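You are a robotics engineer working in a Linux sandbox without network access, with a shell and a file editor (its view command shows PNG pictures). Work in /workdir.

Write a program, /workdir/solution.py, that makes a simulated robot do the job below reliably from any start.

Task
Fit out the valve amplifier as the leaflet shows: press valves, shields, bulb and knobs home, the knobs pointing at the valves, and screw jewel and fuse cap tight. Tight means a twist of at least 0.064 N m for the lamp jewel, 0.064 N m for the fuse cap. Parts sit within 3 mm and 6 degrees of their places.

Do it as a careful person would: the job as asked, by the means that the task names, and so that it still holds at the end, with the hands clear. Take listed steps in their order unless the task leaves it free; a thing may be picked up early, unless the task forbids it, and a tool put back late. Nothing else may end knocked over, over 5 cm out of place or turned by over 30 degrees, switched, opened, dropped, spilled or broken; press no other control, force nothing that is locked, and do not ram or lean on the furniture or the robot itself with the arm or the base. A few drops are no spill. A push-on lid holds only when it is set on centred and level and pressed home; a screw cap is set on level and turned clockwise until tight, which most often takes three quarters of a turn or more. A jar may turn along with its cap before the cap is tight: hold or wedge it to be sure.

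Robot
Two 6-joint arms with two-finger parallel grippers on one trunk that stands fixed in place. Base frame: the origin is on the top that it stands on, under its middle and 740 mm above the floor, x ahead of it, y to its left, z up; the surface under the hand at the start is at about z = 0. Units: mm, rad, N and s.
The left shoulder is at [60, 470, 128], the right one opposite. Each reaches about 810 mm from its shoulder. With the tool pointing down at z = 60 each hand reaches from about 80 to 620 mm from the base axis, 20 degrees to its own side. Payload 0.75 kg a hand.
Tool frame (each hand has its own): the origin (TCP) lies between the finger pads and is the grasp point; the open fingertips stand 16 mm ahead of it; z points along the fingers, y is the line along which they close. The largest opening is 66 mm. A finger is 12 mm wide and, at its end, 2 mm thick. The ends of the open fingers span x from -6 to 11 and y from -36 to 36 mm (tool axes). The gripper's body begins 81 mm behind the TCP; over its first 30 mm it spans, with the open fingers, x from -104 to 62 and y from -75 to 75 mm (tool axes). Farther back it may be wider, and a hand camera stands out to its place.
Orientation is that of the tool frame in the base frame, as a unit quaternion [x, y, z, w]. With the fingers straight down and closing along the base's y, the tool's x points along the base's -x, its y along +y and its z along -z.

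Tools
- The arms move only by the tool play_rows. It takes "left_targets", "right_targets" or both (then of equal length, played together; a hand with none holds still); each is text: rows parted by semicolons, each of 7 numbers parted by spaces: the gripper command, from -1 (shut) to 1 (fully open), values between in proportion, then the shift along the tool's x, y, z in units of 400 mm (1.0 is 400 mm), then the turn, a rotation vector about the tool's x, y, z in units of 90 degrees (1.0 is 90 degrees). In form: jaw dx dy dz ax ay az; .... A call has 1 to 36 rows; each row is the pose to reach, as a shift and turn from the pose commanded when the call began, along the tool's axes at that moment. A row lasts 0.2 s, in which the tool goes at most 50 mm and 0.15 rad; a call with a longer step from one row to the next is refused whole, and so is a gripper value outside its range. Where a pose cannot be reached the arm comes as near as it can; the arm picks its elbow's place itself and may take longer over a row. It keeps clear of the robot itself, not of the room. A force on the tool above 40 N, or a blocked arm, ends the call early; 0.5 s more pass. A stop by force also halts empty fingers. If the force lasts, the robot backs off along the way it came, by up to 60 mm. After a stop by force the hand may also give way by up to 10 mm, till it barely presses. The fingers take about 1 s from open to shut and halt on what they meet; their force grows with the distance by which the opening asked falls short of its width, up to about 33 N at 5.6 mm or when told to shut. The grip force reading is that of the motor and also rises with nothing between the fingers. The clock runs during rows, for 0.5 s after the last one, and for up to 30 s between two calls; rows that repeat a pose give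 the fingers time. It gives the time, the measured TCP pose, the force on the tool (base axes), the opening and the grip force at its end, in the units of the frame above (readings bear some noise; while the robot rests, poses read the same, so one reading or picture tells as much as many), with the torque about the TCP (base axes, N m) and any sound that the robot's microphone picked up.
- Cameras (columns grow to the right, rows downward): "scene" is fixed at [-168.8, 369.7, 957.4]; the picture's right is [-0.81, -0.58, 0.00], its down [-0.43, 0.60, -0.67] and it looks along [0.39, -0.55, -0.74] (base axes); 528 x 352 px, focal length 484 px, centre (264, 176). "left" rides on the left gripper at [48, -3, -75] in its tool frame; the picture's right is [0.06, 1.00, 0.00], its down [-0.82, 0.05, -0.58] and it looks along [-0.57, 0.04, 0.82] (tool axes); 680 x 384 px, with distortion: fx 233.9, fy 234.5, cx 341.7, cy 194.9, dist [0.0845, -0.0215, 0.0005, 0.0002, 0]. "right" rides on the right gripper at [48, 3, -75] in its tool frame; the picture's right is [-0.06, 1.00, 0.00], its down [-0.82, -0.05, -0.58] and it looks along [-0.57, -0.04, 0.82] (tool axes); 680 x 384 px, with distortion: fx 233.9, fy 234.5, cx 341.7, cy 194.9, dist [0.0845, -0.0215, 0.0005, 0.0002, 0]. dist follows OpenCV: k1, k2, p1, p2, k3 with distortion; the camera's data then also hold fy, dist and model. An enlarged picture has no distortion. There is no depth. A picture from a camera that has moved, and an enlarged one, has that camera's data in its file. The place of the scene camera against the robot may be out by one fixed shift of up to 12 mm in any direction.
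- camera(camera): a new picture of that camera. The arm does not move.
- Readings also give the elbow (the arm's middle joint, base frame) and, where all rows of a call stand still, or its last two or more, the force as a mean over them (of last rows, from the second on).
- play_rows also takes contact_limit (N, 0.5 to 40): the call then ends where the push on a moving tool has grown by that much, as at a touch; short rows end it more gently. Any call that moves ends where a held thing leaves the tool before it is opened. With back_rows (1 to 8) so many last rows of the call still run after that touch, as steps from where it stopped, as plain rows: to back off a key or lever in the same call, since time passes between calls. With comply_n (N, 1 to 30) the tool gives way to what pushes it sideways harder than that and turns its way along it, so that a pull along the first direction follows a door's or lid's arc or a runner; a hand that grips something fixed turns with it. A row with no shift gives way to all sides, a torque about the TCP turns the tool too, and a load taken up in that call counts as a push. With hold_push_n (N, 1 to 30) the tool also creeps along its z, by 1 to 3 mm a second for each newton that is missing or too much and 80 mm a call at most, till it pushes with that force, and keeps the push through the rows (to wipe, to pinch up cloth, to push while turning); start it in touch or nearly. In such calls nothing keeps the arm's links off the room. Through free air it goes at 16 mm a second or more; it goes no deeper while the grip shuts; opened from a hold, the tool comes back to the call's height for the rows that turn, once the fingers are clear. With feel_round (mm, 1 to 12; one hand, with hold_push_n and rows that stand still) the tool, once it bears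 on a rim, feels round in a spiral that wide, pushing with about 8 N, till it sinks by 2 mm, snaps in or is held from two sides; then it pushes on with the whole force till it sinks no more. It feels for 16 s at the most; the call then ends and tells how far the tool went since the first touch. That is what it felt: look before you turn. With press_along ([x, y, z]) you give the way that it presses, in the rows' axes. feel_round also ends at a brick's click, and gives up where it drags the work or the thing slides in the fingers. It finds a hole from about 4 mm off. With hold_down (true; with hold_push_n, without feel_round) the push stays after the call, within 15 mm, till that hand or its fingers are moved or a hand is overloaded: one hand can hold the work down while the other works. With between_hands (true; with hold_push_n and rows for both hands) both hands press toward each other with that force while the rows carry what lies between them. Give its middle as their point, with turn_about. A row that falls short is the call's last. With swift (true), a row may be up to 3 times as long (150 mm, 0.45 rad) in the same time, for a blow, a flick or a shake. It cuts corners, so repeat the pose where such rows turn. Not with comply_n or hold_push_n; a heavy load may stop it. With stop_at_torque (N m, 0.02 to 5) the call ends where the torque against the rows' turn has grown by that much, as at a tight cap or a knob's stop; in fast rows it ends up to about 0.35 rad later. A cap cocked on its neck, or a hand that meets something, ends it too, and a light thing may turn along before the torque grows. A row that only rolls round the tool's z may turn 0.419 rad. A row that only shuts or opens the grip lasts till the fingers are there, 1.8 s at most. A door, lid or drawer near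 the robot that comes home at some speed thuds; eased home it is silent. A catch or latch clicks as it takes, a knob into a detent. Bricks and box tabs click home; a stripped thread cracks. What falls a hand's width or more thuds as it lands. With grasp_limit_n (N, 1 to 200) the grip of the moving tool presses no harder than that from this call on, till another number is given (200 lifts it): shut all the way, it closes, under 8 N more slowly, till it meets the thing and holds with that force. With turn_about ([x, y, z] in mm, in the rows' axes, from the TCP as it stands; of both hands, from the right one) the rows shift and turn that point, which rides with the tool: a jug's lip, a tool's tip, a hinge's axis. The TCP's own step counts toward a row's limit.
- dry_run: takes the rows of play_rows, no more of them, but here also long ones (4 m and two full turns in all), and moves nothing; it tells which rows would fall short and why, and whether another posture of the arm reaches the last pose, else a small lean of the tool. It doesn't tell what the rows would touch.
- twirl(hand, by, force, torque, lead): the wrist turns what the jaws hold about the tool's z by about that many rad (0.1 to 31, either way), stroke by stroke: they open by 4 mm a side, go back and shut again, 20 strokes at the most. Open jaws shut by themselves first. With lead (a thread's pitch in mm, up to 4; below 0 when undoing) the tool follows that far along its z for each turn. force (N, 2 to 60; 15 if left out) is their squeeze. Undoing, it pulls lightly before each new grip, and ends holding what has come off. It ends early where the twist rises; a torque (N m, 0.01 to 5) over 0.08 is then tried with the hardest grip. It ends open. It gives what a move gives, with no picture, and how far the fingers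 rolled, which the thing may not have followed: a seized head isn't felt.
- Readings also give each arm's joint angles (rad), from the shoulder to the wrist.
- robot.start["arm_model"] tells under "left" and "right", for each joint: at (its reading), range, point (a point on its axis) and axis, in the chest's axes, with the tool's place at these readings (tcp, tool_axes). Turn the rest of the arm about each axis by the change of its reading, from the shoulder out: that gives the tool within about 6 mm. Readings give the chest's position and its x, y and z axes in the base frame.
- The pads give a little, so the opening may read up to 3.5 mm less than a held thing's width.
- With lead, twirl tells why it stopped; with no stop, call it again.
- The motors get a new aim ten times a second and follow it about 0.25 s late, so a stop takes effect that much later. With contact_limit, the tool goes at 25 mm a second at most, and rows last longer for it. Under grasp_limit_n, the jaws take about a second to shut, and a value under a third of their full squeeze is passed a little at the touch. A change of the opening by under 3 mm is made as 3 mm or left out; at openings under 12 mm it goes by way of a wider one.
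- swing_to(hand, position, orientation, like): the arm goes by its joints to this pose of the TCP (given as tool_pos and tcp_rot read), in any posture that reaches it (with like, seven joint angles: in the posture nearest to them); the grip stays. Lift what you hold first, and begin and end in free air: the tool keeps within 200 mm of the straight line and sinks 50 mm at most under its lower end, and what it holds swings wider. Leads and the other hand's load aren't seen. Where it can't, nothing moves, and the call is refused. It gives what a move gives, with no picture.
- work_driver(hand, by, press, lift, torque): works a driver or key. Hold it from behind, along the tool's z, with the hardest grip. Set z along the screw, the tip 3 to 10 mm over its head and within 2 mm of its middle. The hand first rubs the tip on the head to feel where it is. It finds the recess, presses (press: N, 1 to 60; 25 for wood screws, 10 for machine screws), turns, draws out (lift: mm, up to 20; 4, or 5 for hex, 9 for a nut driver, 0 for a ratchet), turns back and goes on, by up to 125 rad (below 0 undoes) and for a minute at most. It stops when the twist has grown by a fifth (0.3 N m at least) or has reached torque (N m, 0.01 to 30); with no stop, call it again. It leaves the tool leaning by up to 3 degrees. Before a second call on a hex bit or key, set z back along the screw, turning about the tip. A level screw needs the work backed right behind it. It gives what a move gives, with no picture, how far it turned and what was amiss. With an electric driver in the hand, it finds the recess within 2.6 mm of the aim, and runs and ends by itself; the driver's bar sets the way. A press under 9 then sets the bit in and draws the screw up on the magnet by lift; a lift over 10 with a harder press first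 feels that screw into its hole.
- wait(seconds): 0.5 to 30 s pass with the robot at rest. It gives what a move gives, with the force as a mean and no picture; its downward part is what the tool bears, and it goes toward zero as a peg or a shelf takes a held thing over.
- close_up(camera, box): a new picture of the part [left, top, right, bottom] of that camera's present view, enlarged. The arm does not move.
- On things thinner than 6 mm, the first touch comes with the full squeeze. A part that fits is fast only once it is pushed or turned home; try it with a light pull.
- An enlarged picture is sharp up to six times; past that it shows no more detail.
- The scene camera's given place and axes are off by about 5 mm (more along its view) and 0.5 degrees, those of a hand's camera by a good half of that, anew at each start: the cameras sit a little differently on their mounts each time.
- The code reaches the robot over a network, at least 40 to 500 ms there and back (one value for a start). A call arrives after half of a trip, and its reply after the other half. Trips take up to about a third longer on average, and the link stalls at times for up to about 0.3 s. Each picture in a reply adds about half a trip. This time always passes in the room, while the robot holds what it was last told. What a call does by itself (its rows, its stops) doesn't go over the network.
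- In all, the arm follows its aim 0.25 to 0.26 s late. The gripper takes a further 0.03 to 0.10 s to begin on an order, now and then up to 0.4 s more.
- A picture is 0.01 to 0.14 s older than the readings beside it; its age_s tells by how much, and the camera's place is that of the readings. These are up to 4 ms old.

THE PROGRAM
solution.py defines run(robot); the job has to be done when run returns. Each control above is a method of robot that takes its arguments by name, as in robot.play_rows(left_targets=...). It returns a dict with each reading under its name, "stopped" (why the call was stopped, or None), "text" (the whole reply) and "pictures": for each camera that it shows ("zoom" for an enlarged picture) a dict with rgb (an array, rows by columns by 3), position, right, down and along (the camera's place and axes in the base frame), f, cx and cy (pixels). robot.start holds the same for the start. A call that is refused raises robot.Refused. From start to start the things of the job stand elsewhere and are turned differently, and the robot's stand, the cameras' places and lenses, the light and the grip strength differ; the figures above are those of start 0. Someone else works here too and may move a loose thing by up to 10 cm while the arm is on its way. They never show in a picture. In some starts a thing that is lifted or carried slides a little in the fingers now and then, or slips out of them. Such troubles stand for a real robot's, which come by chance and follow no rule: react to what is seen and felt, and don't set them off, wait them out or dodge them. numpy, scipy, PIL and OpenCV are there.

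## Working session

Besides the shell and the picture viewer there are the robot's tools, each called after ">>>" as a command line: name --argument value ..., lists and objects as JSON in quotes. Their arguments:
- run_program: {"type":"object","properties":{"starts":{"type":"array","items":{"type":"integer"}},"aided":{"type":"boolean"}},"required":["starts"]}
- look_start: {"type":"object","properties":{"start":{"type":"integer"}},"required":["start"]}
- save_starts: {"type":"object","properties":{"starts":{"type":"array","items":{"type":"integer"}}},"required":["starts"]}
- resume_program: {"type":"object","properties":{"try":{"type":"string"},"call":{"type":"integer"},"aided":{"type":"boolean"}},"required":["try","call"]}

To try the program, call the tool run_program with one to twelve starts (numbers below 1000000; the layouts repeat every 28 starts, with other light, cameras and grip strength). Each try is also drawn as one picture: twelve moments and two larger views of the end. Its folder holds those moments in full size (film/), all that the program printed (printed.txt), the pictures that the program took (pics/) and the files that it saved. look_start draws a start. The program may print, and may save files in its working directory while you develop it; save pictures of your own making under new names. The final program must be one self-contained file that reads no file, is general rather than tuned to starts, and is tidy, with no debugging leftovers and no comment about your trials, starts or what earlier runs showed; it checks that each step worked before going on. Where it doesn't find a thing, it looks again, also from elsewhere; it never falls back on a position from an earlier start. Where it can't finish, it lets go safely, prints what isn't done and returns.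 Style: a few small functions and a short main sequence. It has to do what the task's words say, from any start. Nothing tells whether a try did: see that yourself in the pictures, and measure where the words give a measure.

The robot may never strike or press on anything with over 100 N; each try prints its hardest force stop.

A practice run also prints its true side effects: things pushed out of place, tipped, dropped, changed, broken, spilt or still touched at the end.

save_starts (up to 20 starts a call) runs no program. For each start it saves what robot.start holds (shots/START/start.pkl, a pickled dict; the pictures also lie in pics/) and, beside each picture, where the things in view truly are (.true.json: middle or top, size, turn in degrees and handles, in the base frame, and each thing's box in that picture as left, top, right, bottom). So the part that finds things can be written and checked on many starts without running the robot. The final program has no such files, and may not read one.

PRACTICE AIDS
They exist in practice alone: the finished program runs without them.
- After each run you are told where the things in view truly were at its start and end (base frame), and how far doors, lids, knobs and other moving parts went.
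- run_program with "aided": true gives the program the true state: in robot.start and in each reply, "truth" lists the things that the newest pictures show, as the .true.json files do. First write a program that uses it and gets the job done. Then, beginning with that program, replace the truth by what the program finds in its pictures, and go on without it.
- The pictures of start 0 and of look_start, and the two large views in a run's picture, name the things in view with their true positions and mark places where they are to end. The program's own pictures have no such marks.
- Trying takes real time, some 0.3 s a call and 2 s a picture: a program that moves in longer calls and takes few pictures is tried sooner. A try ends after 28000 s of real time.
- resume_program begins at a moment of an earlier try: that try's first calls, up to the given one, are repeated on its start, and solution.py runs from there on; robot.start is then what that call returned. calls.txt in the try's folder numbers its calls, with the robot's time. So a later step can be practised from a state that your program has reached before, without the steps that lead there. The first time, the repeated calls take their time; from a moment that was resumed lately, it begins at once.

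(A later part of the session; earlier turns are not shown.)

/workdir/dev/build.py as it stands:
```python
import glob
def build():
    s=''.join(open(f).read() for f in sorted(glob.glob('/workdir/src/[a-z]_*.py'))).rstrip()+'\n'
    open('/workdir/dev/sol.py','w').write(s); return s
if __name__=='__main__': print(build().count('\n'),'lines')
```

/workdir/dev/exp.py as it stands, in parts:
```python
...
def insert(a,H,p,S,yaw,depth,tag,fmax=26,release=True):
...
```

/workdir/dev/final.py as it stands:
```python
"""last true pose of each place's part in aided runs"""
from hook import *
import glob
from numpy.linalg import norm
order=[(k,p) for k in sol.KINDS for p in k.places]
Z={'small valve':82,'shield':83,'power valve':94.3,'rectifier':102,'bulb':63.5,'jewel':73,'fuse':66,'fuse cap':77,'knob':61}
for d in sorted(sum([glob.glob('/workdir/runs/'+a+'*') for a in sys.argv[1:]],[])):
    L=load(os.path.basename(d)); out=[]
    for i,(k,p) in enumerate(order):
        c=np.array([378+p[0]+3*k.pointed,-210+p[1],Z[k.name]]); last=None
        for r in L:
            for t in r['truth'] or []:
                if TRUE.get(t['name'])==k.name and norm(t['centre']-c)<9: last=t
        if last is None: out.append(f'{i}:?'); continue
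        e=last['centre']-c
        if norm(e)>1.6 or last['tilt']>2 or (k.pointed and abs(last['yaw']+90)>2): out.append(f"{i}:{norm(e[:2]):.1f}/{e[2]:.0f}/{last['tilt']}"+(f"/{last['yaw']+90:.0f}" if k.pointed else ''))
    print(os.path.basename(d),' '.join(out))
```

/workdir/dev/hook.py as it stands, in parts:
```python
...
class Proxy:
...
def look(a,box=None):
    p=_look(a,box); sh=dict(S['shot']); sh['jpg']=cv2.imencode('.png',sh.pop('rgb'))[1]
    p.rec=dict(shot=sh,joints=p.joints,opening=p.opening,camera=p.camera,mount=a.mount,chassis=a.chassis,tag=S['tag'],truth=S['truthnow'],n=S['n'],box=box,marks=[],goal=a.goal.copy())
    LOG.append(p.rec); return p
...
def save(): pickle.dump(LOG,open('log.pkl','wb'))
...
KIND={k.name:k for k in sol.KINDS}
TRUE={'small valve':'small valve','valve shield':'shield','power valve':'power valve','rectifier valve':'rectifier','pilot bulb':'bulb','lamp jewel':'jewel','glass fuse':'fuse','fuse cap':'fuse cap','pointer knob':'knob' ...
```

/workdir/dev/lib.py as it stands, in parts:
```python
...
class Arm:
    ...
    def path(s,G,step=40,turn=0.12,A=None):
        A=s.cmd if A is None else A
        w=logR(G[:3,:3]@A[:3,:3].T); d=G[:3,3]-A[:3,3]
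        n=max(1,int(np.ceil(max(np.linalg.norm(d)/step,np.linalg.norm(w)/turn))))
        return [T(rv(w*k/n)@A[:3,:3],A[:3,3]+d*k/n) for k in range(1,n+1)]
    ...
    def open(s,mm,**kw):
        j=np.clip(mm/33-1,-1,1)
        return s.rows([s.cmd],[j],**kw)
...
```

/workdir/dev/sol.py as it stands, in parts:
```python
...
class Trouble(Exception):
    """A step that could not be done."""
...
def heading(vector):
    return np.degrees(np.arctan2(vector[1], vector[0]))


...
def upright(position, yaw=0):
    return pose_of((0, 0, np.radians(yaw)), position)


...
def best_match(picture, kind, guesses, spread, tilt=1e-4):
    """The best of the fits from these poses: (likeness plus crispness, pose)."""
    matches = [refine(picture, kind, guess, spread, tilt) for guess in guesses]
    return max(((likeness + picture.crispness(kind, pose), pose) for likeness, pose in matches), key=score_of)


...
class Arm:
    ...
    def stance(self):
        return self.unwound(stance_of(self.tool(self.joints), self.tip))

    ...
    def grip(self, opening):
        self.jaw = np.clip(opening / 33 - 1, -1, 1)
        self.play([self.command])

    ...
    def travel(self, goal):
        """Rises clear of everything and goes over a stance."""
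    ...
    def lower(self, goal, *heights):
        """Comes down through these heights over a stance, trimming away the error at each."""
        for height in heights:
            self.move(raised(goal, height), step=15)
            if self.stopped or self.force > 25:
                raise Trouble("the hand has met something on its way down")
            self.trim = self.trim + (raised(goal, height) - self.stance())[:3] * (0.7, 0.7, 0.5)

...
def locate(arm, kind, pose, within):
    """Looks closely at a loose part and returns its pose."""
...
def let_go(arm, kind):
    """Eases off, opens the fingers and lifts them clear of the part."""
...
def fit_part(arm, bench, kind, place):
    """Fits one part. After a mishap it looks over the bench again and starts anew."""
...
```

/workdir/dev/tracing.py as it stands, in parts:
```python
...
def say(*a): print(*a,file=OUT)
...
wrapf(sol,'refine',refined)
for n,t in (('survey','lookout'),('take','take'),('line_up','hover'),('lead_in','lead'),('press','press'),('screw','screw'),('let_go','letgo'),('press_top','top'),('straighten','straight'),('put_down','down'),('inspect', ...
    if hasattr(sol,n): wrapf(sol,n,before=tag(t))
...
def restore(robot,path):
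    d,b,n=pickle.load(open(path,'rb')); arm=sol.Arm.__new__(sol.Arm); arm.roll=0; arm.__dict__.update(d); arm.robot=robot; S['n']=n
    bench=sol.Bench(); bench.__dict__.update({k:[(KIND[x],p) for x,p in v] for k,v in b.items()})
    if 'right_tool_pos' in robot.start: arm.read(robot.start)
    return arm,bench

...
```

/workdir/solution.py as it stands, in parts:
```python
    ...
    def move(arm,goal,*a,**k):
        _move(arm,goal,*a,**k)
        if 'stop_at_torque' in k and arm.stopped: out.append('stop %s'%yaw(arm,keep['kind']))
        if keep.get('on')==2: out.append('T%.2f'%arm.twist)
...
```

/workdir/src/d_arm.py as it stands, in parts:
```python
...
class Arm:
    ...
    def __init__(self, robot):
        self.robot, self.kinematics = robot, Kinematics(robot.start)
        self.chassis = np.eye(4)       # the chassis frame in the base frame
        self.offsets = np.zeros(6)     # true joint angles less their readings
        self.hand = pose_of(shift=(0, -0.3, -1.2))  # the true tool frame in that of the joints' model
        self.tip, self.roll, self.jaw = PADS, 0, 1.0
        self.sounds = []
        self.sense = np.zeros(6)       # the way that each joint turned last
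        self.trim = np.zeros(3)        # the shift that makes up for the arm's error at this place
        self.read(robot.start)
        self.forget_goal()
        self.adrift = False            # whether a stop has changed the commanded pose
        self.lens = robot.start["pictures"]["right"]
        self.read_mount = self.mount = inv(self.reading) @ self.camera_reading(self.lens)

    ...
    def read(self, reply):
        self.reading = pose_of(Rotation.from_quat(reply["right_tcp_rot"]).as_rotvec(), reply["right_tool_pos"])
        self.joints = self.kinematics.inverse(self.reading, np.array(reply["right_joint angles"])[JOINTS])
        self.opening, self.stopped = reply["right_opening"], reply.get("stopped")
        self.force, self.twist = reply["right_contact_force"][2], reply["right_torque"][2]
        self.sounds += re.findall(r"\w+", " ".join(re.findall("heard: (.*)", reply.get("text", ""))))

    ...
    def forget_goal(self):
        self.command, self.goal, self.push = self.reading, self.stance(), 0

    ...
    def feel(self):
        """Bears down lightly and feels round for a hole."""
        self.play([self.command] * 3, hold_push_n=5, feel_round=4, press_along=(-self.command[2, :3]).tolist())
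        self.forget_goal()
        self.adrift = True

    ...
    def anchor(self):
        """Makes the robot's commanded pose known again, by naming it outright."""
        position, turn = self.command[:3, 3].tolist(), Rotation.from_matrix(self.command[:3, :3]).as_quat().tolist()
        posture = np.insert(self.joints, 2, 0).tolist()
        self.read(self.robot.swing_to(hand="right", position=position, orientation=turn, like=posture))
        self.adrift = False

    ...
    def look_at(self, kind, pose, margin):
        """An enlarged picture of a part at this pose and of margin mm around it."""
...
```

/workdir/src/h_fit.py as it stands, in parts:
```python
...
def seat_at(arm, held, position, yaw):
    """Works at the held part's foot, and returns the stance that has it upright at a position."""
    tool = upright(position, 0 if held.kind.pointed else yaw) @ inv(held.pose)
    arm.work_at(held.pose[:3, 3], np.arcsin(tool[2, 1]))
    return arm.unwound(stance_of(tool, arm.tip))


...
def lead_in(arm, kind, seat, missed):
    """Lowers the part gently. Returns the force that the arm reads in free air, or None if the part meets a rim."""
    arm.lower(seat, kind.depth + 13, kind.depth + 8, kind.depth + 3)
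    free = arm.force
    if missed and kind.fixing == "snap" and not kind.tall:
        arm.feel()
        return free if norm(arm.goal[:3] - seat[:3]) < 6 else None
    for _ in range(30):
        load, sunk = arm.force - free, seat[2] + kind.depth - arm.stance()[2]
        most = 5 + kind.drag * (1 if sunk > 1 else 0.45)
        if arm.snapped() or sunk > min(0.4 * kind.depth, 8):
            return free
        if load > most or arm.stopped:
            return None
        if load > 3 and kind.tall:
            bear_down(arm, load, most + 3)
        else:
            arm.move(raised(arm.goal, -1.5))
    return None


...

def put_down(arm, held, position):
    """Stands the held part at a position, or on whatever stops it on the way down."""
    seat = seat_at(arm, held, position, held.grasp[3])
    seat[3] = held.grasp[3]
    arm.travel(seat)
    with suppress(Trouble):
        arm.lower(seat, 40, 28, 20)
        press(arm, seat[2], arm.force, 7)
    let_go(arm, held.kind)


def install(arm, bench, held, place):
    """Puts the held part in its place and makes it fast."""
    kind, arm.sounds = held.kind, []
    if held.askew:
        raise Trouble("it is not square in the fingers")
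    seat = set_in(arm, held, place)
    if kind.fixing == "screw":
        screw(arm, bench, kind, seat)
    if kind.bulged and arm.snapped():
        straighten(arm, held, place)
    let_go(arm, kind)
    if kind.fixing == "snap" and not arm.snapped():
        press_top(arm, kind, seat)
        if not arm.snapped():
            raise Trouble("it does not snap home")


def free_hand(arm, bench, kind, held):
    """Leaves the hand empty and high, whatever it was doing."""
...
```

```bash
cd /workdir && cp dev/sol.py solution.py && cp -r src old/src_049 && cd dev && python final.py 035 036 043 2>&1 | tail -40
```

```text
035_start36 9:? 10:? 11:? 12:? 13:? 14:? 15:? 16:? 17:?
035_start39 8:2.2/1/2 9:? 10:? 11:? 12:? 13:? 14:? 15:? 16:? 17:?
035_start41 9:? 10:? 11:? 12:? 13:? 14:? 15:? 16:? 17:?
035_start45 9:? 10:? 11:? 12:? 13:? 14:? 15:? 16:? 17:?
035_start46 9:? 10:? 11:? 12:? 13:? 14:? 15:? 16:? 17:?
035_start47 9:? 10:? 11:? 12:? 13:? 14:? 15:? 16:? 17:?
036_start2019 8:2.2/1/3
036_start2050 
036_start2079 
036_start2109 
036_start2140 
036_start2169 8:?
036_start2198 
036_start2228 
036_start2257 
036_start2286 
036_start2315 
036_start2333 
043_start23 13:0.1/0/0/-3 17:?
043_start27 
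```

```bash
cd /workdir && ls runs/045_start3036/pics | grep zoom.png | tail -6; ls runs/045_start3195/pics | grep zoom.png | tail -6; python - <<'E'
from PIL import Image
import glob
fs=sorted(glob.glob('runs/045_start3036/pics/*_zoom.png'),key=lambda f:int(f.split('/')[-1].split('_')[0]))[-3:]+sorted(glob.glob('runs/045_start3195/pics/*_zoom.png'),key=lambda f:int(f.split('/')[-1].split('_')[0]))[-3:]
print(fs)
W,H=640,362
o=Image.new('RGB',(2*W,3*H))
for k,f in enumerate(fs): o.paste(Image.open(f).convert('RGB').resize((W,H)),(k//3*W,k%3*H))
o.save('view/a.png')
E
```

```text
767_zoom.png
773_zoom.png
784_zoom.png
802_zoom.png
807_zoom.png
818_zoom.png
755_zoom.png
760_zoom.png
771_zoom.png
789_zoom.png
795_zoom.png
806_zoom.png
['runs/045_start3036/pics/802_zoom.png', 'runs/045_start3036/pics/807_zoom.png', 'runs/045_start3036/pics/818_zoom.png', 'runs/045_start3195/pics/789_zoom.png', 'runs/045_start3195/pics/795_zoom.png', 'runs/045_start3195/pics/806_zoom.png']
```

View /workdir/view/a.png

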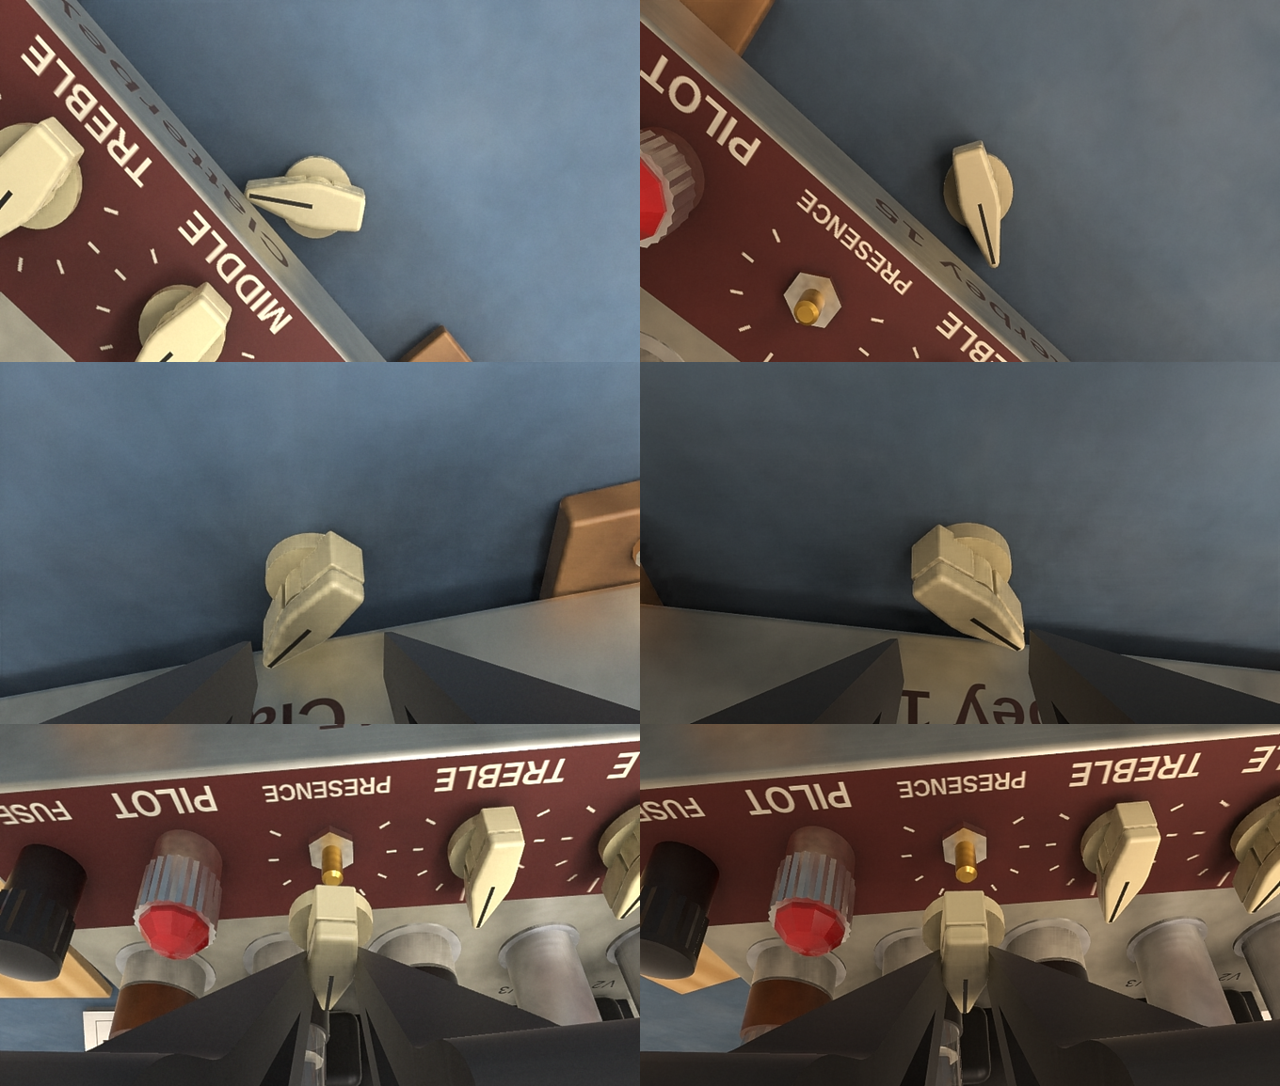

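```bash
cd /workdir && cat > dev/x_knob.py <<'E'
import sys; sys.path.insert(0,'/workdir/dev')
import tracing as tr, numpy as np
from hook import Proxy,S,save,sol,TRUE,KIND
def truth(place):
    c=np.array([378+place[0]+3,-210+place[1],61])
    t=[t for t in S['truthnow'] if t['name']=='pointer knob' and np.linalg.norm(t['centre']-c)<10]
    return (t[0]['yaw']+90,t[0]['tilt']) if t else None
def measure(arm,k,place):
    P=sol.locate(arm,k,sol.upright((*place,k.home)),2)
    return 'seen %.1f'%sol.heading(P[:3,0]),(P[:3,3]-(*place,k.home)).round(1).tolist(),truth(place)
def run(robot):
    robot=Proxy(robot)
    try:
        arm,bench=tr.restore(robot,'/workdir/runs/043_start27/ck13.pkl'); k=KIND['knob']
        for place in k.places[:3]:
            sol.fit_part(arm,bench,k,place); print('after',*measure(arm,k,place))
            g=np.r_[place,k.home+k.grasp,0,0]
            arm.travel(g); arm.lower(g,25,14,5,0); arm.grip(0); arm.look(); print('gripped',arm.twist,truth(place))
            for d in (2,4,6,8):
                arm.move(g+(0,0,0,d,0)); arm.look(); print(d,'hand %.1f'%arm.stance()[3],arm.twist,truth(place),arm.opening,arm.sounds)
            sol.let_go(arm,k); print('let go',*measure(arm,k,place))
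    finally: save()
E
cp dev/x_knob.py solution.py
```

```text
(no output)
```

>>> resume_program --try "043_start27" --call 597 --aided true

```text
start 27: the program ran to its end; ended at 1140 s after 172 calls; force stops 0; side effects: none; picture: runs/050_start27/film.png
truly, at the start (base frame, mm): glass fuse middle [373.0, -486.0, 24.0], turned -117.0 degrees; small valve middle [163.0, 12.0, 43.0], turned -90.0 degrees; valve shield middle [250.0, -483.0, 40.0], turned -117.0 degrees; small valve middle [248.0, 12.0, 43.0], turned -90.0 degrees; valve shield middle [322.0, -520.0, 40.0], turned -117.0 degrees; small valve middle [333.0, 12.0, 43.0], turned -90.0 degrees; valve shield middle [393.0, -556.0, 40.0], turned -117.0 degrees; power valve middle [163.0, 66.0, 49.0], turned -90.0 degrees; power valve middle [248.0, 66.0, 49.0], turned -90.0 degrees; rectifier valve middle [333.0, 66.0, 57.0], turned -90.0 degrees; pilot bulb middle [266.0, -431.0, 21.0], turned -117.0 degrees; lamp jewel middle [320.0, -458.0, 20.0], turned -117.0 degrees; fuse cap middle [426.0, -513.0, 17.0], turned -117.0 degrees; pointer knob middle [171.0, -188.0, 8.0], turned -75.0 degrees; pointer knob middle [241.0, -62.0, 8.0], turned -128.0 degrees; pointer knob middle [275.0, -150.0, 8.0], turned -108.0 degrees
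truly, at the end (base frame, mm): valve shield middle [378.0, -130.0, 83.0], turned -73.0 degrees; valve shield middle [378.0, -84.0, 83.0], turned -41.0 degrees; small valve middle [378.0, -176.0, 82.0], turned -120.0 degrees; valve shield middle [378.0, -176.0, 83.0], turned -57.0 degrees; power valve middle [378.0, -280.0, 94.0], turned -110.0 degrees; rectifier valve middle [377.0, -334.0, 102.0], turned -121.0 degrees; lamp jewel middle [322.0, -301.0, 73.0], turned -86.0 degrees; fuse cap middle [322.0, -343.0, 77.0], turned -81.0 degrees; pointer knob middle [325.0, -125.0, 61.0], turned -83.0 degrees; pointer knob middle [241.0, -62.0, 8.0], turned -128.0 degrees; pointer knob middle [275.0, -150.0, 8.0], turned -108.0 degrees; pointer knob middle [325.0, -82.0, 61.0], turned -86.0 degrees; pointer knob middle [325.0, -169.0, 61.0], turned -84.0 degrees; valve block middle [248.0, 40.0, 10.0], turned -90.0 degrees; amplifier leaflet middle [601.0, -128.0, 133.0], turned -92.0 degrees; ukulele leaflet middle [617.0, 440.0, 133.0], turned -90.0 degrees
after seen 0.2 [-0.4, -0.2, 0.0] (0.0, 0)
gripped 0.03 (0.0, 0)
2 hand 1.1 -0.13 (0.0, 0) 10.4 ['snap']
4 hand 2.8 -0.19 (0.0, 0) 10.4 ['snap']
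6 hand 4.5 -0.22 (0.0, 0) 10.6 ['snap']
8 hand 7.9 -0.01 (3.0, 0) 10.6 ['snap', 'pop']
let go seen 3.4 [-0.3, -0.5, 0.0] (4.0, 0)
after seen 0.0 [-0.3, -0.2, 0.0] (0.0, 0)
gripped 0.0 (0.0, 0)
2 hand 0.7 -0.15 (0.0, 0) 10.4 ['snap']
4 hand 3.8 0.01 (2.0, 0) 10.4 ['snap', 'pop']
6 hand 5.8 -0.01 (4.0, 0) 10.4 ['snap', 'pop']
8 hand 7.9 0.05 (7.0, 0) 10.4 ['snap', 'pop']
let go seen 6.8 [-0.3, -0.2, 0.0] (7.0, 0)
after seen 0.8 [-0.5, -0.2, 0.0] (1.0, 0)
gripped -0.02 (1.0, 0)
2 hand 0.9 -0.12 (1.0, 0) 10.3 ['snap']
4 hand 2.4 -0.21 (1.0, 0) 10.3 ['snap']
6 hand 6.1 0.02 (4.0, 0) 10.3 ['snap', 'pop']
8 hand 7.9 0.01 (6.0, 0) 10.3 ['snap', 'pop']
let go seen 6.1 [-0.5, 0.0, 0.0] (6.0, 0)
```

```bash
cd /workdir && cp dev/sol.py solution.py; awk '/^== 13/,/^== 14/' runs/043_start23/trace.txt | cut -c1-150; for d in runs/036_* runs/043_start27; do awk '/^== 13/,0' $d/trace.txt | grep -E "took|hover like|TRUE" | cut -c1-130 | awk '/took/{printf "\n%s | ", $0} /hover like/{printf "%s %s | ", $(NF-3), $(NF-2)}' | grep -v -E " 0\.\] yaw"; done | cut -c1-150
```

```text
== 13 call 586 t 876
knob (-56.1, 128)
    587 take z 128.5 yaw 64 err 1.6 0.8 4.5 0.7 0.6 push 0 F [ 0  0 -3] T -0.04 o 26.6
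    589 take z 124.6 yaw 65 err 0.5 -0.4 0.6 -0.2 0.3 push 0 F [-2 -4 -2] T 0.00 o 26.6
  pic52 take like 0.85 crisp 0.97 at [-201.4    9.1  -51.5] head 19 tilt 0.0
  pic52 take like 0.85 crisp 0.97 at [-201.4    9.1  -51.5] head 19 tilt 0.0
    592 take z 123.7 yaw 19 err -0.1 0.1 -0.3 0.1 -0.0 push 0 F [1 4 1] T 0.02 o 26.6
    593 take z -12.7 yaw 19 err 0.8 0.3 0.8 -0.5 0.3 push 0 F [0 0 2] T -0.02 o 26.6
    594 take z -24.9 yaw 19 err 0.2 -0.6 0.6 -0.2 0.0 push 0 F [1 1 2] T -0.04 o 26.6
  pic53 take like 0.97 crisp 0.98 at [-201.2    8.7  -51.5] head 19 tilt 0.0
  pic53 take like 0.97 crisp 0.98 at [-201.2    8.7  -51.5] head 19 tilt 0.0
    596 take z -30.8 yaw 19 err 0.3 -0.1 -0.3 -0.3 0.0 push 0 F [0 0 2] T -0.02 o 26.6
    597 take z -35.0 yaw 19 err 0.4 -0.3 -0.5 -0.3 0.1 push 0 F [0 0 2] T -0.07 o 26.6
    598 take z -38.4 yaw 19 err -0.5 0.3 0.6 -0.3 0.1 push 0 F [1 0 2] T -0.01 o 26.6
    grip 0 err [-1.1  0.5 -0.4] o 10.2
    600 take z -30.5 yaw 19 err -0.4 1.4 -1.5 -0.2 0.1 push 0 F [ 0  1 -4] T 0.02 o 10.2
    601 take z -5.1 yaw 19 err -0.3 1.0 -1.1 0.2 0.1 push 0 F [ 1  0 -4] T 0.02 o 10.2
  took, opening 10.2 held [ 2.1  0.  24.1] grasp [-201.    9.  -39.   19.    0.] yaw 0 head 19
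    602 hover z 122.9 yaw 19 err 0.1 1.1 -1.1 0.1 0.2 push 0 F [-1  2 -2] T 0.03 o 10.2
    603 hover z 124.0 yaw 0 err 0.6 -0.0 -0.0 0.1 0.1 push 0 F [-3 -6 -2] T -0.03 o 10.2
    604 hover z 46.1 yaw -0 err 0.7 -0.9 -1.4 -0.5 0.0 push 0 F [1 1 1] T -0.02 o 10.2
    605 hover z 31.2 yaw -0 err 0.2 -0.4 -1.3 -0.4 0.0 push 0 F [1 0 1] T -0.01 o 10.2
  pic54 hover like 0.51 crisp 0.90 at [-55.7 127.6  30.9] head -1 tilt 0.1
  seat [ 0.   0.  -0.   0.6 -0.1] tip [ 2.  -0.1 24.1] opening 10.2 TRUE -0.4,0.5,0.6/0
    607 lead z 25.3 yaw 1 err 0.6 0.3 -0.2 -0.1 0.1 push 0 F [0 1 2] T -0.02 o 10.2
    608 lead z 20.2 yaw 0 err -0.3 -0.8 -0.3 -0.2 -0.0 push 0 F [1 1 1] T 0.00 o 10.2
    609 lead z 15.5 yaw 0 err 0.2 -0.4 0.0 -0.2 -0.0 push 0 F [0 0 2] T 0.03 o 10.2
    610 lead z 14.0 yaw 1 err 0.1 -0.1 -0.0 -0.1 -0.0 push 0 F [ 1 -1  1] T 0.04 o 10.2
    611 lead z 13.2 yaw 1 err 0.1 0.7 0.7 -0.1 -0.0 push 0 F [0 1 1] T 0.02 o 10.2
    612 lead z 11.1 yaw 1 err -0.2 0.3 0.1 -0.1 -0.0 push 0 F [ 1 -1  2] T -0.03 o 10.2
    613 lead z 10.9 yaw 1 err -0.0 0.4 1.4 -0.1 -0.0 push 0 F [ 0 -1  8] T -0.04 o 10.2
    614 lead z 10.8 yaw 1 err 0.1 0.4 2.8 -0.1 -0.0 push 0 F [ 0 -1  9] T -0.02 o 10.2
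    615 lead z 10.7 yaw 0 err 0.2 0.4 4.2 -0.1 0.1 push 0 F [ 1  0 12] T 0.02 o 10.2
  MISS
    616 lead z 23.9 yaw 0 err 0.5 1.2 1.4 -0.1 0.1 push 0 F [ 1  1 -2] T 0.03 o 10.2
    617 hover z 121.4 yaw 1 err 0.3 0.5 -2.6 0.2 0.1 push 0 F [-3 -5 -3] T -0.01 o 10.2
    618 hover z 121.5 yaw 1 err 0.2 0.4 -2.5 0.2 0.1 push 0 F [-3 -4 -3] T -0.01 o 10.2
    619 hover z 46.6 yaw 1 err -0.4 -0.4 -0.9 -0.0 -0.2 push 0 F [1 0 2] T -0.03 o 10.2
    620 hover z 32.1 yaw 1 err 0.5 0.5 -0.4 -0.0 -0.2 push 0 F [0 1 2] T -0.03 o 10.2
  pic55 hover like 0.50 crisp 0.93 at [-56.  128.1  31.2] head 0 tilt 0.2
  seat [ 0.   0.  -0.   0.5 -0.1] tip [ 2.  -0.1 24.1] opening 10.2 TRUE -0.2,-0.1,0.3/0
    622 lead z 25.4 yaw 1 err 0.3 0.3 -0.1 0.0 -0.2 push 0 F [1 1 2] T 0.01 o 10.2
    623 lead z 20.2 yaw 0 err -0.3 -0.3 -0.3 -0.0 -0.2 push 0 F [0 0 2] T 0.00 o 10.2
    624 lead z 14.9 yaw 0 err -0.2 -0.4 -0.6 -0.1 -0.2 push 0 F [1 1 2] T 0.00 o 10.2
    FEEL [-55.9 128.    2.8  -2.3   0.7]
  led in
    626 heard: snap
    626 press z 1.7 yaw -2 err 0.4 -0.5 0.9 0.1 0.2 push 10 F [  2 -11  23] T 0.00 o 10.2
    627 letgo z 1.6 yaw -2 err 0.3 -0.4 0.8 0.1 0.2 push 0 F [  2 -11  11] T 0.00 o 10.2
    629 letgo z 37.6 yaw 0 err -20.6 17.8 1.2 2.5 -0.2 push 0 F [ 1  0 -3] T 0.02 o 19.5
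== 14 call 629 t 942

  took, opening 10.6 held [ 9.3  0.  23.1] grasp [-99.  27. -37.  23.  30.] yaw 0 head 34 | head 2 | head 2 | 
  took, opening 10.6 held [11.1  0.  24. ] grasp [-94. -26. -37.  16.  30.] yaw 0 head 57 | head 9 | 

  took, opening 10.4 held [ 7.9  0.  24.1] grasp [-98. -58. -38.  -0.  20.] yaw 0 head -10 | head -1 | 

  took, opening 10.3 held [ 5.8  0.  24.1] grasp [-136. -146.  -38.    8.   10.] yaw 0 head 8 | head -0 | 
  took, opening 10.3 held [ 8.6  0.  23.9] grasp [-95.  49. -38.  -1.  20.] yaw 0 head -41 | head -9 | 

  took, opening 10.1 held [ 5.4  0.  23.5] grasp [-125.   57.  -38.  -48.   10.] yaw 0 head -48 | head -1 | head -0 | 

  took, opening 10.1 held [11.2  0.  24.5] grasp [-110.  -41.  -37.   50.   30.] yaw 0 head 89 | head 6 | 
  took, opening 10.4 held [ 6.   0.  24.4] grasp [-112.   49.  -38.  -13.   10.] yaw 0 head -12 | head 1 | head 0 | 

  took, opening 10.3 held [ 9.7  0.  24.3] grasp [-99.   2. -37.  17.  30.] yaw 0 head 57 | head 1 | head -0 | 

  took, opening 9.6 held [10.7  0.  25. ] grasp [-91.   4. -37. -12.  30.] yaw 0 head -52 | head -10 | 

  took, opening 10.4 held [ 4.8  0.  22.7] grasp [-123.   67.  -38.  -44.   10.] yaw 0 head -44 | head -0 | head -0 | 

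  took, opening 10.3 held [ 6.7  0.  24.5] grasp [-136.  -90.  -38.  -16.   10.] yaw 0 head -16 | head -0 | 

  took, opening 10.4 held [ 6.1  0.  24.5] grasp [-98. -19. -38.  -6.  20.] yaw 0 head -16 | head -3 | head -1 | 

  took, opening 10.4 held [ 8.   0.  24.4] grasp [-104.  -67.  -38.   20.   20.] yaw 0 head 20 | head 0 | 
  took, opening 10.4 held [ 8.1  0.  24.8] grasp [-101.   38.  -38.   -7.   20.] yaw 0 head -7 | head 1 | head -1 | 

  took, opening 10.3 held [ 5.8  0.  23.2] grasp [-125.   57.  -38.  -48.   10.] yaw 0 head -48 | head -1 | 

  took, opening 10.3 held [ 5.9  0.  24.2] grasp [-125.  -68.  -38.   15.   10.] yaw 0 head 15 | head 0 | head 0 | 
  took, opening 10.4 held [ 4.7  0.  23.3] grasp [-106.   61.  -38.   -8.   10.] yaw 0 head -18 | head -4 | 
```

```bash
cd /workdir && for f in runs/03[5-9]_*/trace.txt runs/04[0-9]_*/trace.txt; do awk -v f=$f '/^== /{i=$2} /FEEL/{on=1; fe=$0; n=0} on&&/ press | lead /{last=$0} on&&/letgo/{n++; if(n==1){a=$0} if(n==2){split(f,p,"/"); print p[2],i,fe; print "     ",a; print "     ",$0; on=0}}' $f; done | sed 's/  */ /g' | cut -c1-120 | paste - - - | sed -E 's/push 0 //g; s/T -?[0-9.]+ o [0-9.]+//g; s/[0-9]+ letgo//g' | cut -c1-200; grep -c "MISS" runs/036_*/trace.txt | tr '\n' ' '
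```

```text
036_start2019 14 FEEL [-54.7 84.2 2.3 -1.9 0.4]	  z 1.2 yaw -2 err -0.0 -0.1 1.2 0.3 0.4 F [ 5 -3 -3] 	  z 40.2 yaw -0 err -12.5 9.8 4.8 1.6 -0.1 F [ 0 0 -4] 
036_start2019 16 FEEL [-57.3 -3.6 2.3 -3.8 29.8]	  z 0.9 yaw -3 err -0.1 -0.0 1.5 0.5 -0.1 F [-3 -3 2] 	  z 42.2 yaw -4 err 2.7 1.9 6.6 0.1 0.3 F [ 0 -1 -3] 
036_start2050 13 FEEL [-55.5 128. 2.7 -0.2 -0.3]	  z 1.7 yaw -0 err -0.5 -0.1 1.0 -0.0 0.1 F [-4 -6 5] 	  z 41.2 yaw -0 err 1.4 2.7 6.1 0.1 0.9 F [ 0 0 -3] 
036_start2050 14 FEEL [-55.8 84.1 2.9 -0.5 -0.5]	  z 1.9 yaw -0 err 0.1 0.0 1.1 0.3 0.1 F [ 0 -6 6] 	  z 41.5 yaw -0 err -1.0 5.9 5.6 0.4 0.8 F [ 0 0 -2] 
036_start2109 14 FEEL [-56. 83.2 3.3 2. 0.5]	  z 2.2 yaw 2 err 0.0 0.4 0.8 -0.2 -0.4 F [-5 1 6] 	  z 35.8 yaw 0 err 11.5 -8.2 -0.3 -1.6 0.3 F [ 1 1 -3] 
036_start2109 16 FEEL [-56.2 -4.3 4.4 0.3 -0.3]	  z 3.3 yaw 0 err 0.1 -0.0 4.8 0.1 0.5 F [-5 -5 9] 	  z 39.5 yaw 0 err 3.2 3.5 5.7 -0.1 0.9 F [ 0 0 -3] 
036_start2109 17 FEEL [-56.3 -48. 4.1 -0.4 10.7]	  z 3.0 yaw -0 err -0.0 -0.4 1.2 0.0 0.1 F [-4 -4 4] 	  z 41.6 yaw -0 err 3.1 2.6 4.7 0.0 0.5 F [ 0 1 -3] 
036_start2140 13 FEEL [-55.6 128.1 2.8 -0.2 0. ]	  z 1.4 yaw -0 err -0.2 -0.3 1.5 0.0 0.0 F [-3 -3 -1] 	  z 45.5 yaw -0 err 2.7 3.4 10.6 0.1 1.0 F [ 0 0 -3] 
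036_start2140 17 FEEL [-55.1 -48.3 3.1 -0.2 9.8]	  z 1.7 yaw -0 err -0.5 -0.2 0.7 -0.0 -0.1 F [-5 -3 8] 	  z 41.8 yaw -0 err 4.0 2.6 4.6 -0.1 0.9 F [ 0 0 -3] 
036_start2169 13 FEEL [-56. 128.3 2.9 0.2 -0.1]	  z 1.8 yaw 0 err 0.1 -0.6 7.9 -0.1 0.2 F [-5 -8 7] 	  z 39.3 yaw 0 err 1.5 4.0 10.7 -0.1 0.9 F [ 1 0 -3] 
036_start2169 16 FEEL [-55.9 -4.2 3.1 -0.3 0.1]	  z 1.8 yaw -0 err -0.1 -0.1 1.7 0.2 -0.0 F [-3 -3 4] 	  z 40.9 yaw -0 err 3.6 3.0 5.6 0.1 0.8 F [ 0 1 -3] 
036_start2169 17 FEEL [-54.6 -48.1 6.1 -0.9 31.5]	  z 1.4 yaw -1 err 0.8 -0.3 1.3 0.1 -0.2 F [ 2 0 -2] 	  z 43.4 yaw -1 err 2.7 1.0 5.8 0.1 0.5 F [ 0 0 -3] 
036_start2198 13 FEEL [-55.8 128.1 3.8 -0.1 0.2]	  z 2.6 yaw 0 err 0.0 -0.0 4.7 0.2 0.4 F [-4 -6 2] 	  z 44.4 yaw -0 err 2.3 3.7 11.1 -0.0 1.0 F [ 1 0 -2] 
036_start2198 14 FEEL [-56.1 84.6 4.2 -0.5 -0.1]	  z 2.6 yaw -0 err 0.0 -0.4 1.4 0.0 0.1 F [-2 -3 -2] 	  z 43.9 yaw -1 err 1.9 3.5 7.0 -0.1 0.5 F [ 1 0 -2] 
036_start2228 13 FEEL [-56.9 128. 3.1 -0.4 0.6]	  z 2.0 yaw -1 err 0.3 0.0 0.9 -0.2 0.1 F [-2 -4 8] 	  z 37.1 yaw -0 err -4.5 4.8 0.7 0.4 -0.0 F [ 0 0 -3] 
036_start2228 15 FEEL [-56.1 40. 2.6 -1.2 -0.3]	  z 0.4 yaw -1 err 0.4 -0.0 -0.2 0.3 -0.0 F [ -7 -15 10] 	  z 38.2 yaw 0 err -2.5 15.4 2.8 1.2 0.8 F [ 0 0 -3] 
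036_start2228 16 FEEL [-56. -4. 2.5 0.5 -0.7]	  z 1.5 yaw 1 err 0.1 0.0 0.9 0.2 -0.3 F [-10 -8 11] 	  z 39.1 yaw 0 err 9.0 2.8 3.5 -0.3 1.1 F [ 0 0 -2] 
036_start2228 17 FEEL [-55.9 -48.2 3.2 -0.3 10.5]	  z 2.3 yaw -0 err -0.2 0.1 1.4 0.2 -0.1 F [-5 -3 2] 	  z 41.1 yaw -0 err 3.7 3.1 5.9 -0.0 0.9 F [ 0 0 -3] 
036_start2286 13 FEEL [-56.3 127.6 3.2 -0.5 -0.1]	  z 2.0 yaw -1 err 0.4 0.1 4.7 -0.2 -0.1 F [-5 -8 3] 	  z 40.7 yaw -1 err 3.7 4.1 9.4 -0.2 0.9 F [ 0 0 -2] 
036_start2286 16 FEEL [-52. -4.6 7.6 0. 0.5]	  z 2.0 yaw -0 err 0.4 0.3 9.3 -0.2 0.3 F [-5 -5 14] 	  z 34.6 yaw 0 err 2.8 2.6 7.8 0.3 1.0 F [ 0 2 -3] 
036_start2286 17 FEEL [-55.9 -48.6 3. 4.5 21.4]	  z 2.0 yaw 4 err 0.0 0.4 1.0 -0.3 -0.1 F [-2 1 11] 	  z 33.4 yaw 4 err 0.1 -4.0 -3.8 -0.5 -1.0 F [ 1 0 -4] 
036_start2315 13 FEEL [-56.5 127.5 1.9 -0.5 0.7]	  z 0.8 yaw -0 err 0.5 0.0 0.9 0.0 -0.0 F [ 0 -4 7] 	  z 34.9 yaw 0 err -4.1 4.4 -0.1 0.8 -0.3 F [ 1 0 -3] 
036_start2315 15 FEEL [-55.9 39.4 2.1 0.3 -0.1]	  z 0.8 yaw 0 err -0.0 0.2 0.8 0.0 0.2 F [-3 1 10] 	  z 35.0 yaw -0 err 6.9 -5.3 0.4 -0.7 0.5 F [ 0 1 -3] 
036_start2315 17 FEEL [-55.9 -48.4 2.7 2.7 20.6]	  z 1.5 yaw 2 err 0.3 -0.2 0.8 -0.4 0.2 F [-9 3 12] 	  z 36.5 yaw 1 err 8.2 -9.3 -1.5 -1.7 0.0 F [ 0 1 -4] 
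036_start2333 15 FEEL [-56. 39.8 4. -1. -0. ]	  z 2.9 yaw -1 err 0.2 0.2 1.0 -0.0 0.3 F [ 0 -7 7] 	  z 42.0 yaw -0 err -5.4 9.6 3.8 0.8 0.7 F [ 0 1 -3] 
037_start2169 9 FEEL [-56.8 -90.2 0. 100.4 -9.5]	  z -1.0 yaw 100 err -0.2 -0.4 1.0 0.1 0.1 F [-2 0 12] 	  z 44.2 yaw 100 err 1.6 0.4 0.2 0.0 0.3 F [ 1 0 -3] 
043_start23 13 FEEL [-55.9 128. 2.8 -2.3 0.7]	  z 1.6 yaw -2 err 0.3 -0.4 0.8 0.1 0.2 F [ 2 -11 11] 	  z 37.6 yaw 0 err -20.6 17.8 1.2 2.5 -0.2 F [ 1 0 -3] 
043_start23 14 FEEL [-56.1 83.9 3.3 -0.3 -0.5]	  z 2.3 yaw -0 err 0.2 0.2 5.0 0.1 0.0 F [-3 -3 12] 	  z 40.5 yaw -1 err 3.2 3.5 8.4 -0.3 0.6 F [ 0 1 -3] 
043_start23 16 FEEL [-55. -4. 3.2 0.5 -0.3]	  z 2.3 yaw 1 err 0.1 0.1 1.2 0.0 0.5 F [-3 1 5] 	  z 37.8 yaw 0 err 4.1 -2.6 1.0 -0.1 0.7 F [ 0 0 -3] 
043_start27 15 FEEL [-55.5 40.2 2.6 0.2 10.4]	  z 1.7 yaw 0 err -0.1 -0.3 1.1 0.1 0.2 F [-3 -4 3] 	  z 41.9 yaw 1 err 2.7 2.5 5.4 0.3 0.6 F [ 1 0 -4] 
043_start27 16 FEEL [-56. -4.3 3.1 -0.1 0.5]	  z 2.0 yaw -0 err 0.1 0.2 1.1 0.1 0.3 F [2 0 9] 	  z 36.4 yaw 0 err -1.4 2.3 -0.1 0.3 -0.2 F [ 0 0 -3] 
044_start23 17 FEEL [-55.1 -48. 3. -0.9 -0.7]	  z 1.9 yaw -0 err 0.1 -0.1 1.1 0.5 0.6 F [ 1 -1 1] 	  z 40.9 yaw -0 err -1.0 4.5 5.3 0.7 0.7 F [ 1 0 -3] 
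runs/036_start2019/trace.txt:2 runs/036_start2050/trace.txt:2 runs/036_start2079/trace.txt:0 runs/036_start2109/trace.txt:3 runs/036_start2140/trace.txt:2 runs/036_start2169/trace.txt:6 runs/036_start2198/trace.txt:2 runs/036_start2228/trace.txt:4 runs/036_start2257/trace.txt:0 runs/036_start2286/trace.txt:3 runs/036_start2315/trace.txt:3 runs/036_start2333/trace.txt:1 
```

```bash
cd /workdir && python - <<'E'
p='src/d_arm.py'; s=open(p).read()
s=s.replace('''        """Bears down lightly and feels round for a hole."""''','''        """Bears down lightly and feels round for a hole, then eases the sideways strain that this leaves."""''')
s=s.replace('''        self.forget_goal()
        self.adrift = True

    def grip''','''        self.forget_goal()
        self.anchor()

    def grip''')
open(p,'w').write(s)
p='src/h_fit.py'; s=open(p).read()
s=s.replace('''        arm.feel()
        return free if norm(arm.goal[:3] - seat[:3]) < 6 else None
''','''        arm.feel()
        arm.move(np.r_[arm.goal[:3], seat[3:]])
        return free if norm(arm.goal[:3] - seat[:3]) < 6 else None
''')
s=s.replace('''def put_down(arm, held, position):''','''def check_pointer(arm, held, place):
    """Looks at a fitted knob, and takes hold of it again if it points amiss."""
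    kind, home = held.kind, (*place, held.kind.home)
    guesses = [upright(home, turn) for turn in (-8, 0, 8)]
    score, pose = best_match(arm.look_at(kind, upright(home), 9), kind, guesses, (1, 1, 0.1))
    if score > 1 and abs(heading(pose[:3, 0])) > 5:
        seat = seat_at(arm, held, home, held.yaw)
        arm.travel(seat)
        arm.lower(seat, 35, 20, 10, 0)
        arm.grip(0)
        raise Trouble("it does not point at the valves")


def put_down(arm, held, position):''')
s=s.replace('''            raise Trouble("it does not snap home")
''','''            raise Trouble("it does not snap home")
    if kind.pointed:
        check_pointer(arm, held, place)
''')
open(p,'w').write(s)
E
python dev/build.py
sed -i "s/('put_down','down'),('inspect','inspect')/('put_down','down'),('check_pointer','check')/" dev/tracing.py
cat > dev/x_knob2.py <<'E'
import sys; sys.path.insert(0,'/workdir/dev')
import tracing as tr, numpy as np
from hook import Proxy,S,save,sol,TRUE,KIND
def run(robot):
    robot=Proxy(robot)
    try:
        arm,bench=tr.restore(robot,'/workdir/runs/043_start27/ck13.pkl'); k=KIND['knob']
        _lead=sol.lead_in; spoil=[0,8,0,-8,0,0,0,0,0]
        def lead(arm,kind,seat,missed):
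            seat[3]+=spoil.pop(0) if spoil else 0
            seat[:2]+=np.random.default_rng(S['n']).normal(0,1,2)
            return _lead(arm,kind,seat,True)
        sol.lead_in=lead
        for i,place in enumerate(k.places):
            tr.say('==',13+i); sol.fit_part(arm,bench,k,place)
    finally: save()
E
cp dev/x_knob2.py solution.py
```

```text
1173 lines
```

>>> resume_program --try "043_start27" --call 597 --aided true

```text
start 27: the program ran to its end; ended at 1471 s after 292 calls; force stops 0; side effects: none; picture: runs/051_start27/film.png
truly, at the start (base frame, mm): glass fuse middle [373.0, -486.0, 24.0], turned -117.0 degrees; small valve middle [163.0, 12.0, 43.0], turned -90.0 degrees; valve shield middle [250.0, -483.0, 40.0], turned -117.0 degrees; small valve middle [248.0, 12.0, 43.0], turned -90.0 degrees; valve shield middle [322.0, -520.0, 40.0], turned -117.0 degrees; small valve middle [333.0, 12.0, 43.0], turned -90.0 degrees; valve shield middle [393.0, -556.0, 40.0], turned -117.0 degrees; power valve middle [163.0, 66.0, 49.0], turned -90.0 degrees; power valve middle [248.0, 66.0, 49.0], turned -90.0 degrees; rectifier valve middle [333.0, 66.0, 57.0], turned -90.0 degrees; pilot bulb middle [266.0, -431.0, 21.0], turned -117.0 degrees; lamp jewel middle [320.0, -458.0, 20.0], turned -117.0 degrees; fuse cap middle [426.0, -513.0, 17.0], turned -117.0 degrees; pointer knob middle [171.0, -188.0, 8.0], turned -75.0 degrees; pointer knob middle [241.0, -62.0, 8.0], turned -128.0 degrees; pointer knob middle [275.0, -150.0, 8.0], turned -108.0 degrees
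truly, at the end (base frame, mm): valve shield middle [378.0, -130.0, 83.0], turned -73.0 degrees; valve shield middle [378.0, -84.0, 83.0], turned -41.0 degrees; valve shield middle [378.0, -176.0, 83.0], turned -57.0 degrees; power valve middle [378.0, -228.0, 94.0], turned -130.0 degrees; power valve middle [378.0, -280.0, 94.0], turned -110.0 degrees; lamp jewel middle [322.0, -301.0, 73.0], turned -86.0 degrees; fuse cap middle [322.0, -343.0, 77.0], turned -81.0 degrees; pointer knob middle [325.0, -126.0, 61.0], turned -90.0 degrees; pointer knob middle [325.0, -214.0, 61.0], turned -90.0 degrees; pointer knob middle [325.0, -258.0, 61.0], turned -90.0 degrees; pointer knob middle [325.0, -82.0, 61.0], turned -90.0 degrees; pointer knob middle [325.0, -170.0, 61.0], turned -90.0 degrees; spares board middle [337.0, -497.0, 10.0], turned -117.0 degrees; ukulele leaflet middle [617.0, 440.0, 133.0], turned -90.0 degrees; amplifier leaflet middle [601.0, -128.0, 133.0], turned -92.0 degrees; valve block middle [248.0, 40.0, 10.0], turned -90.0 degrees
None knob: it does not point at the valves; None knob: it does not point at the valves;
```

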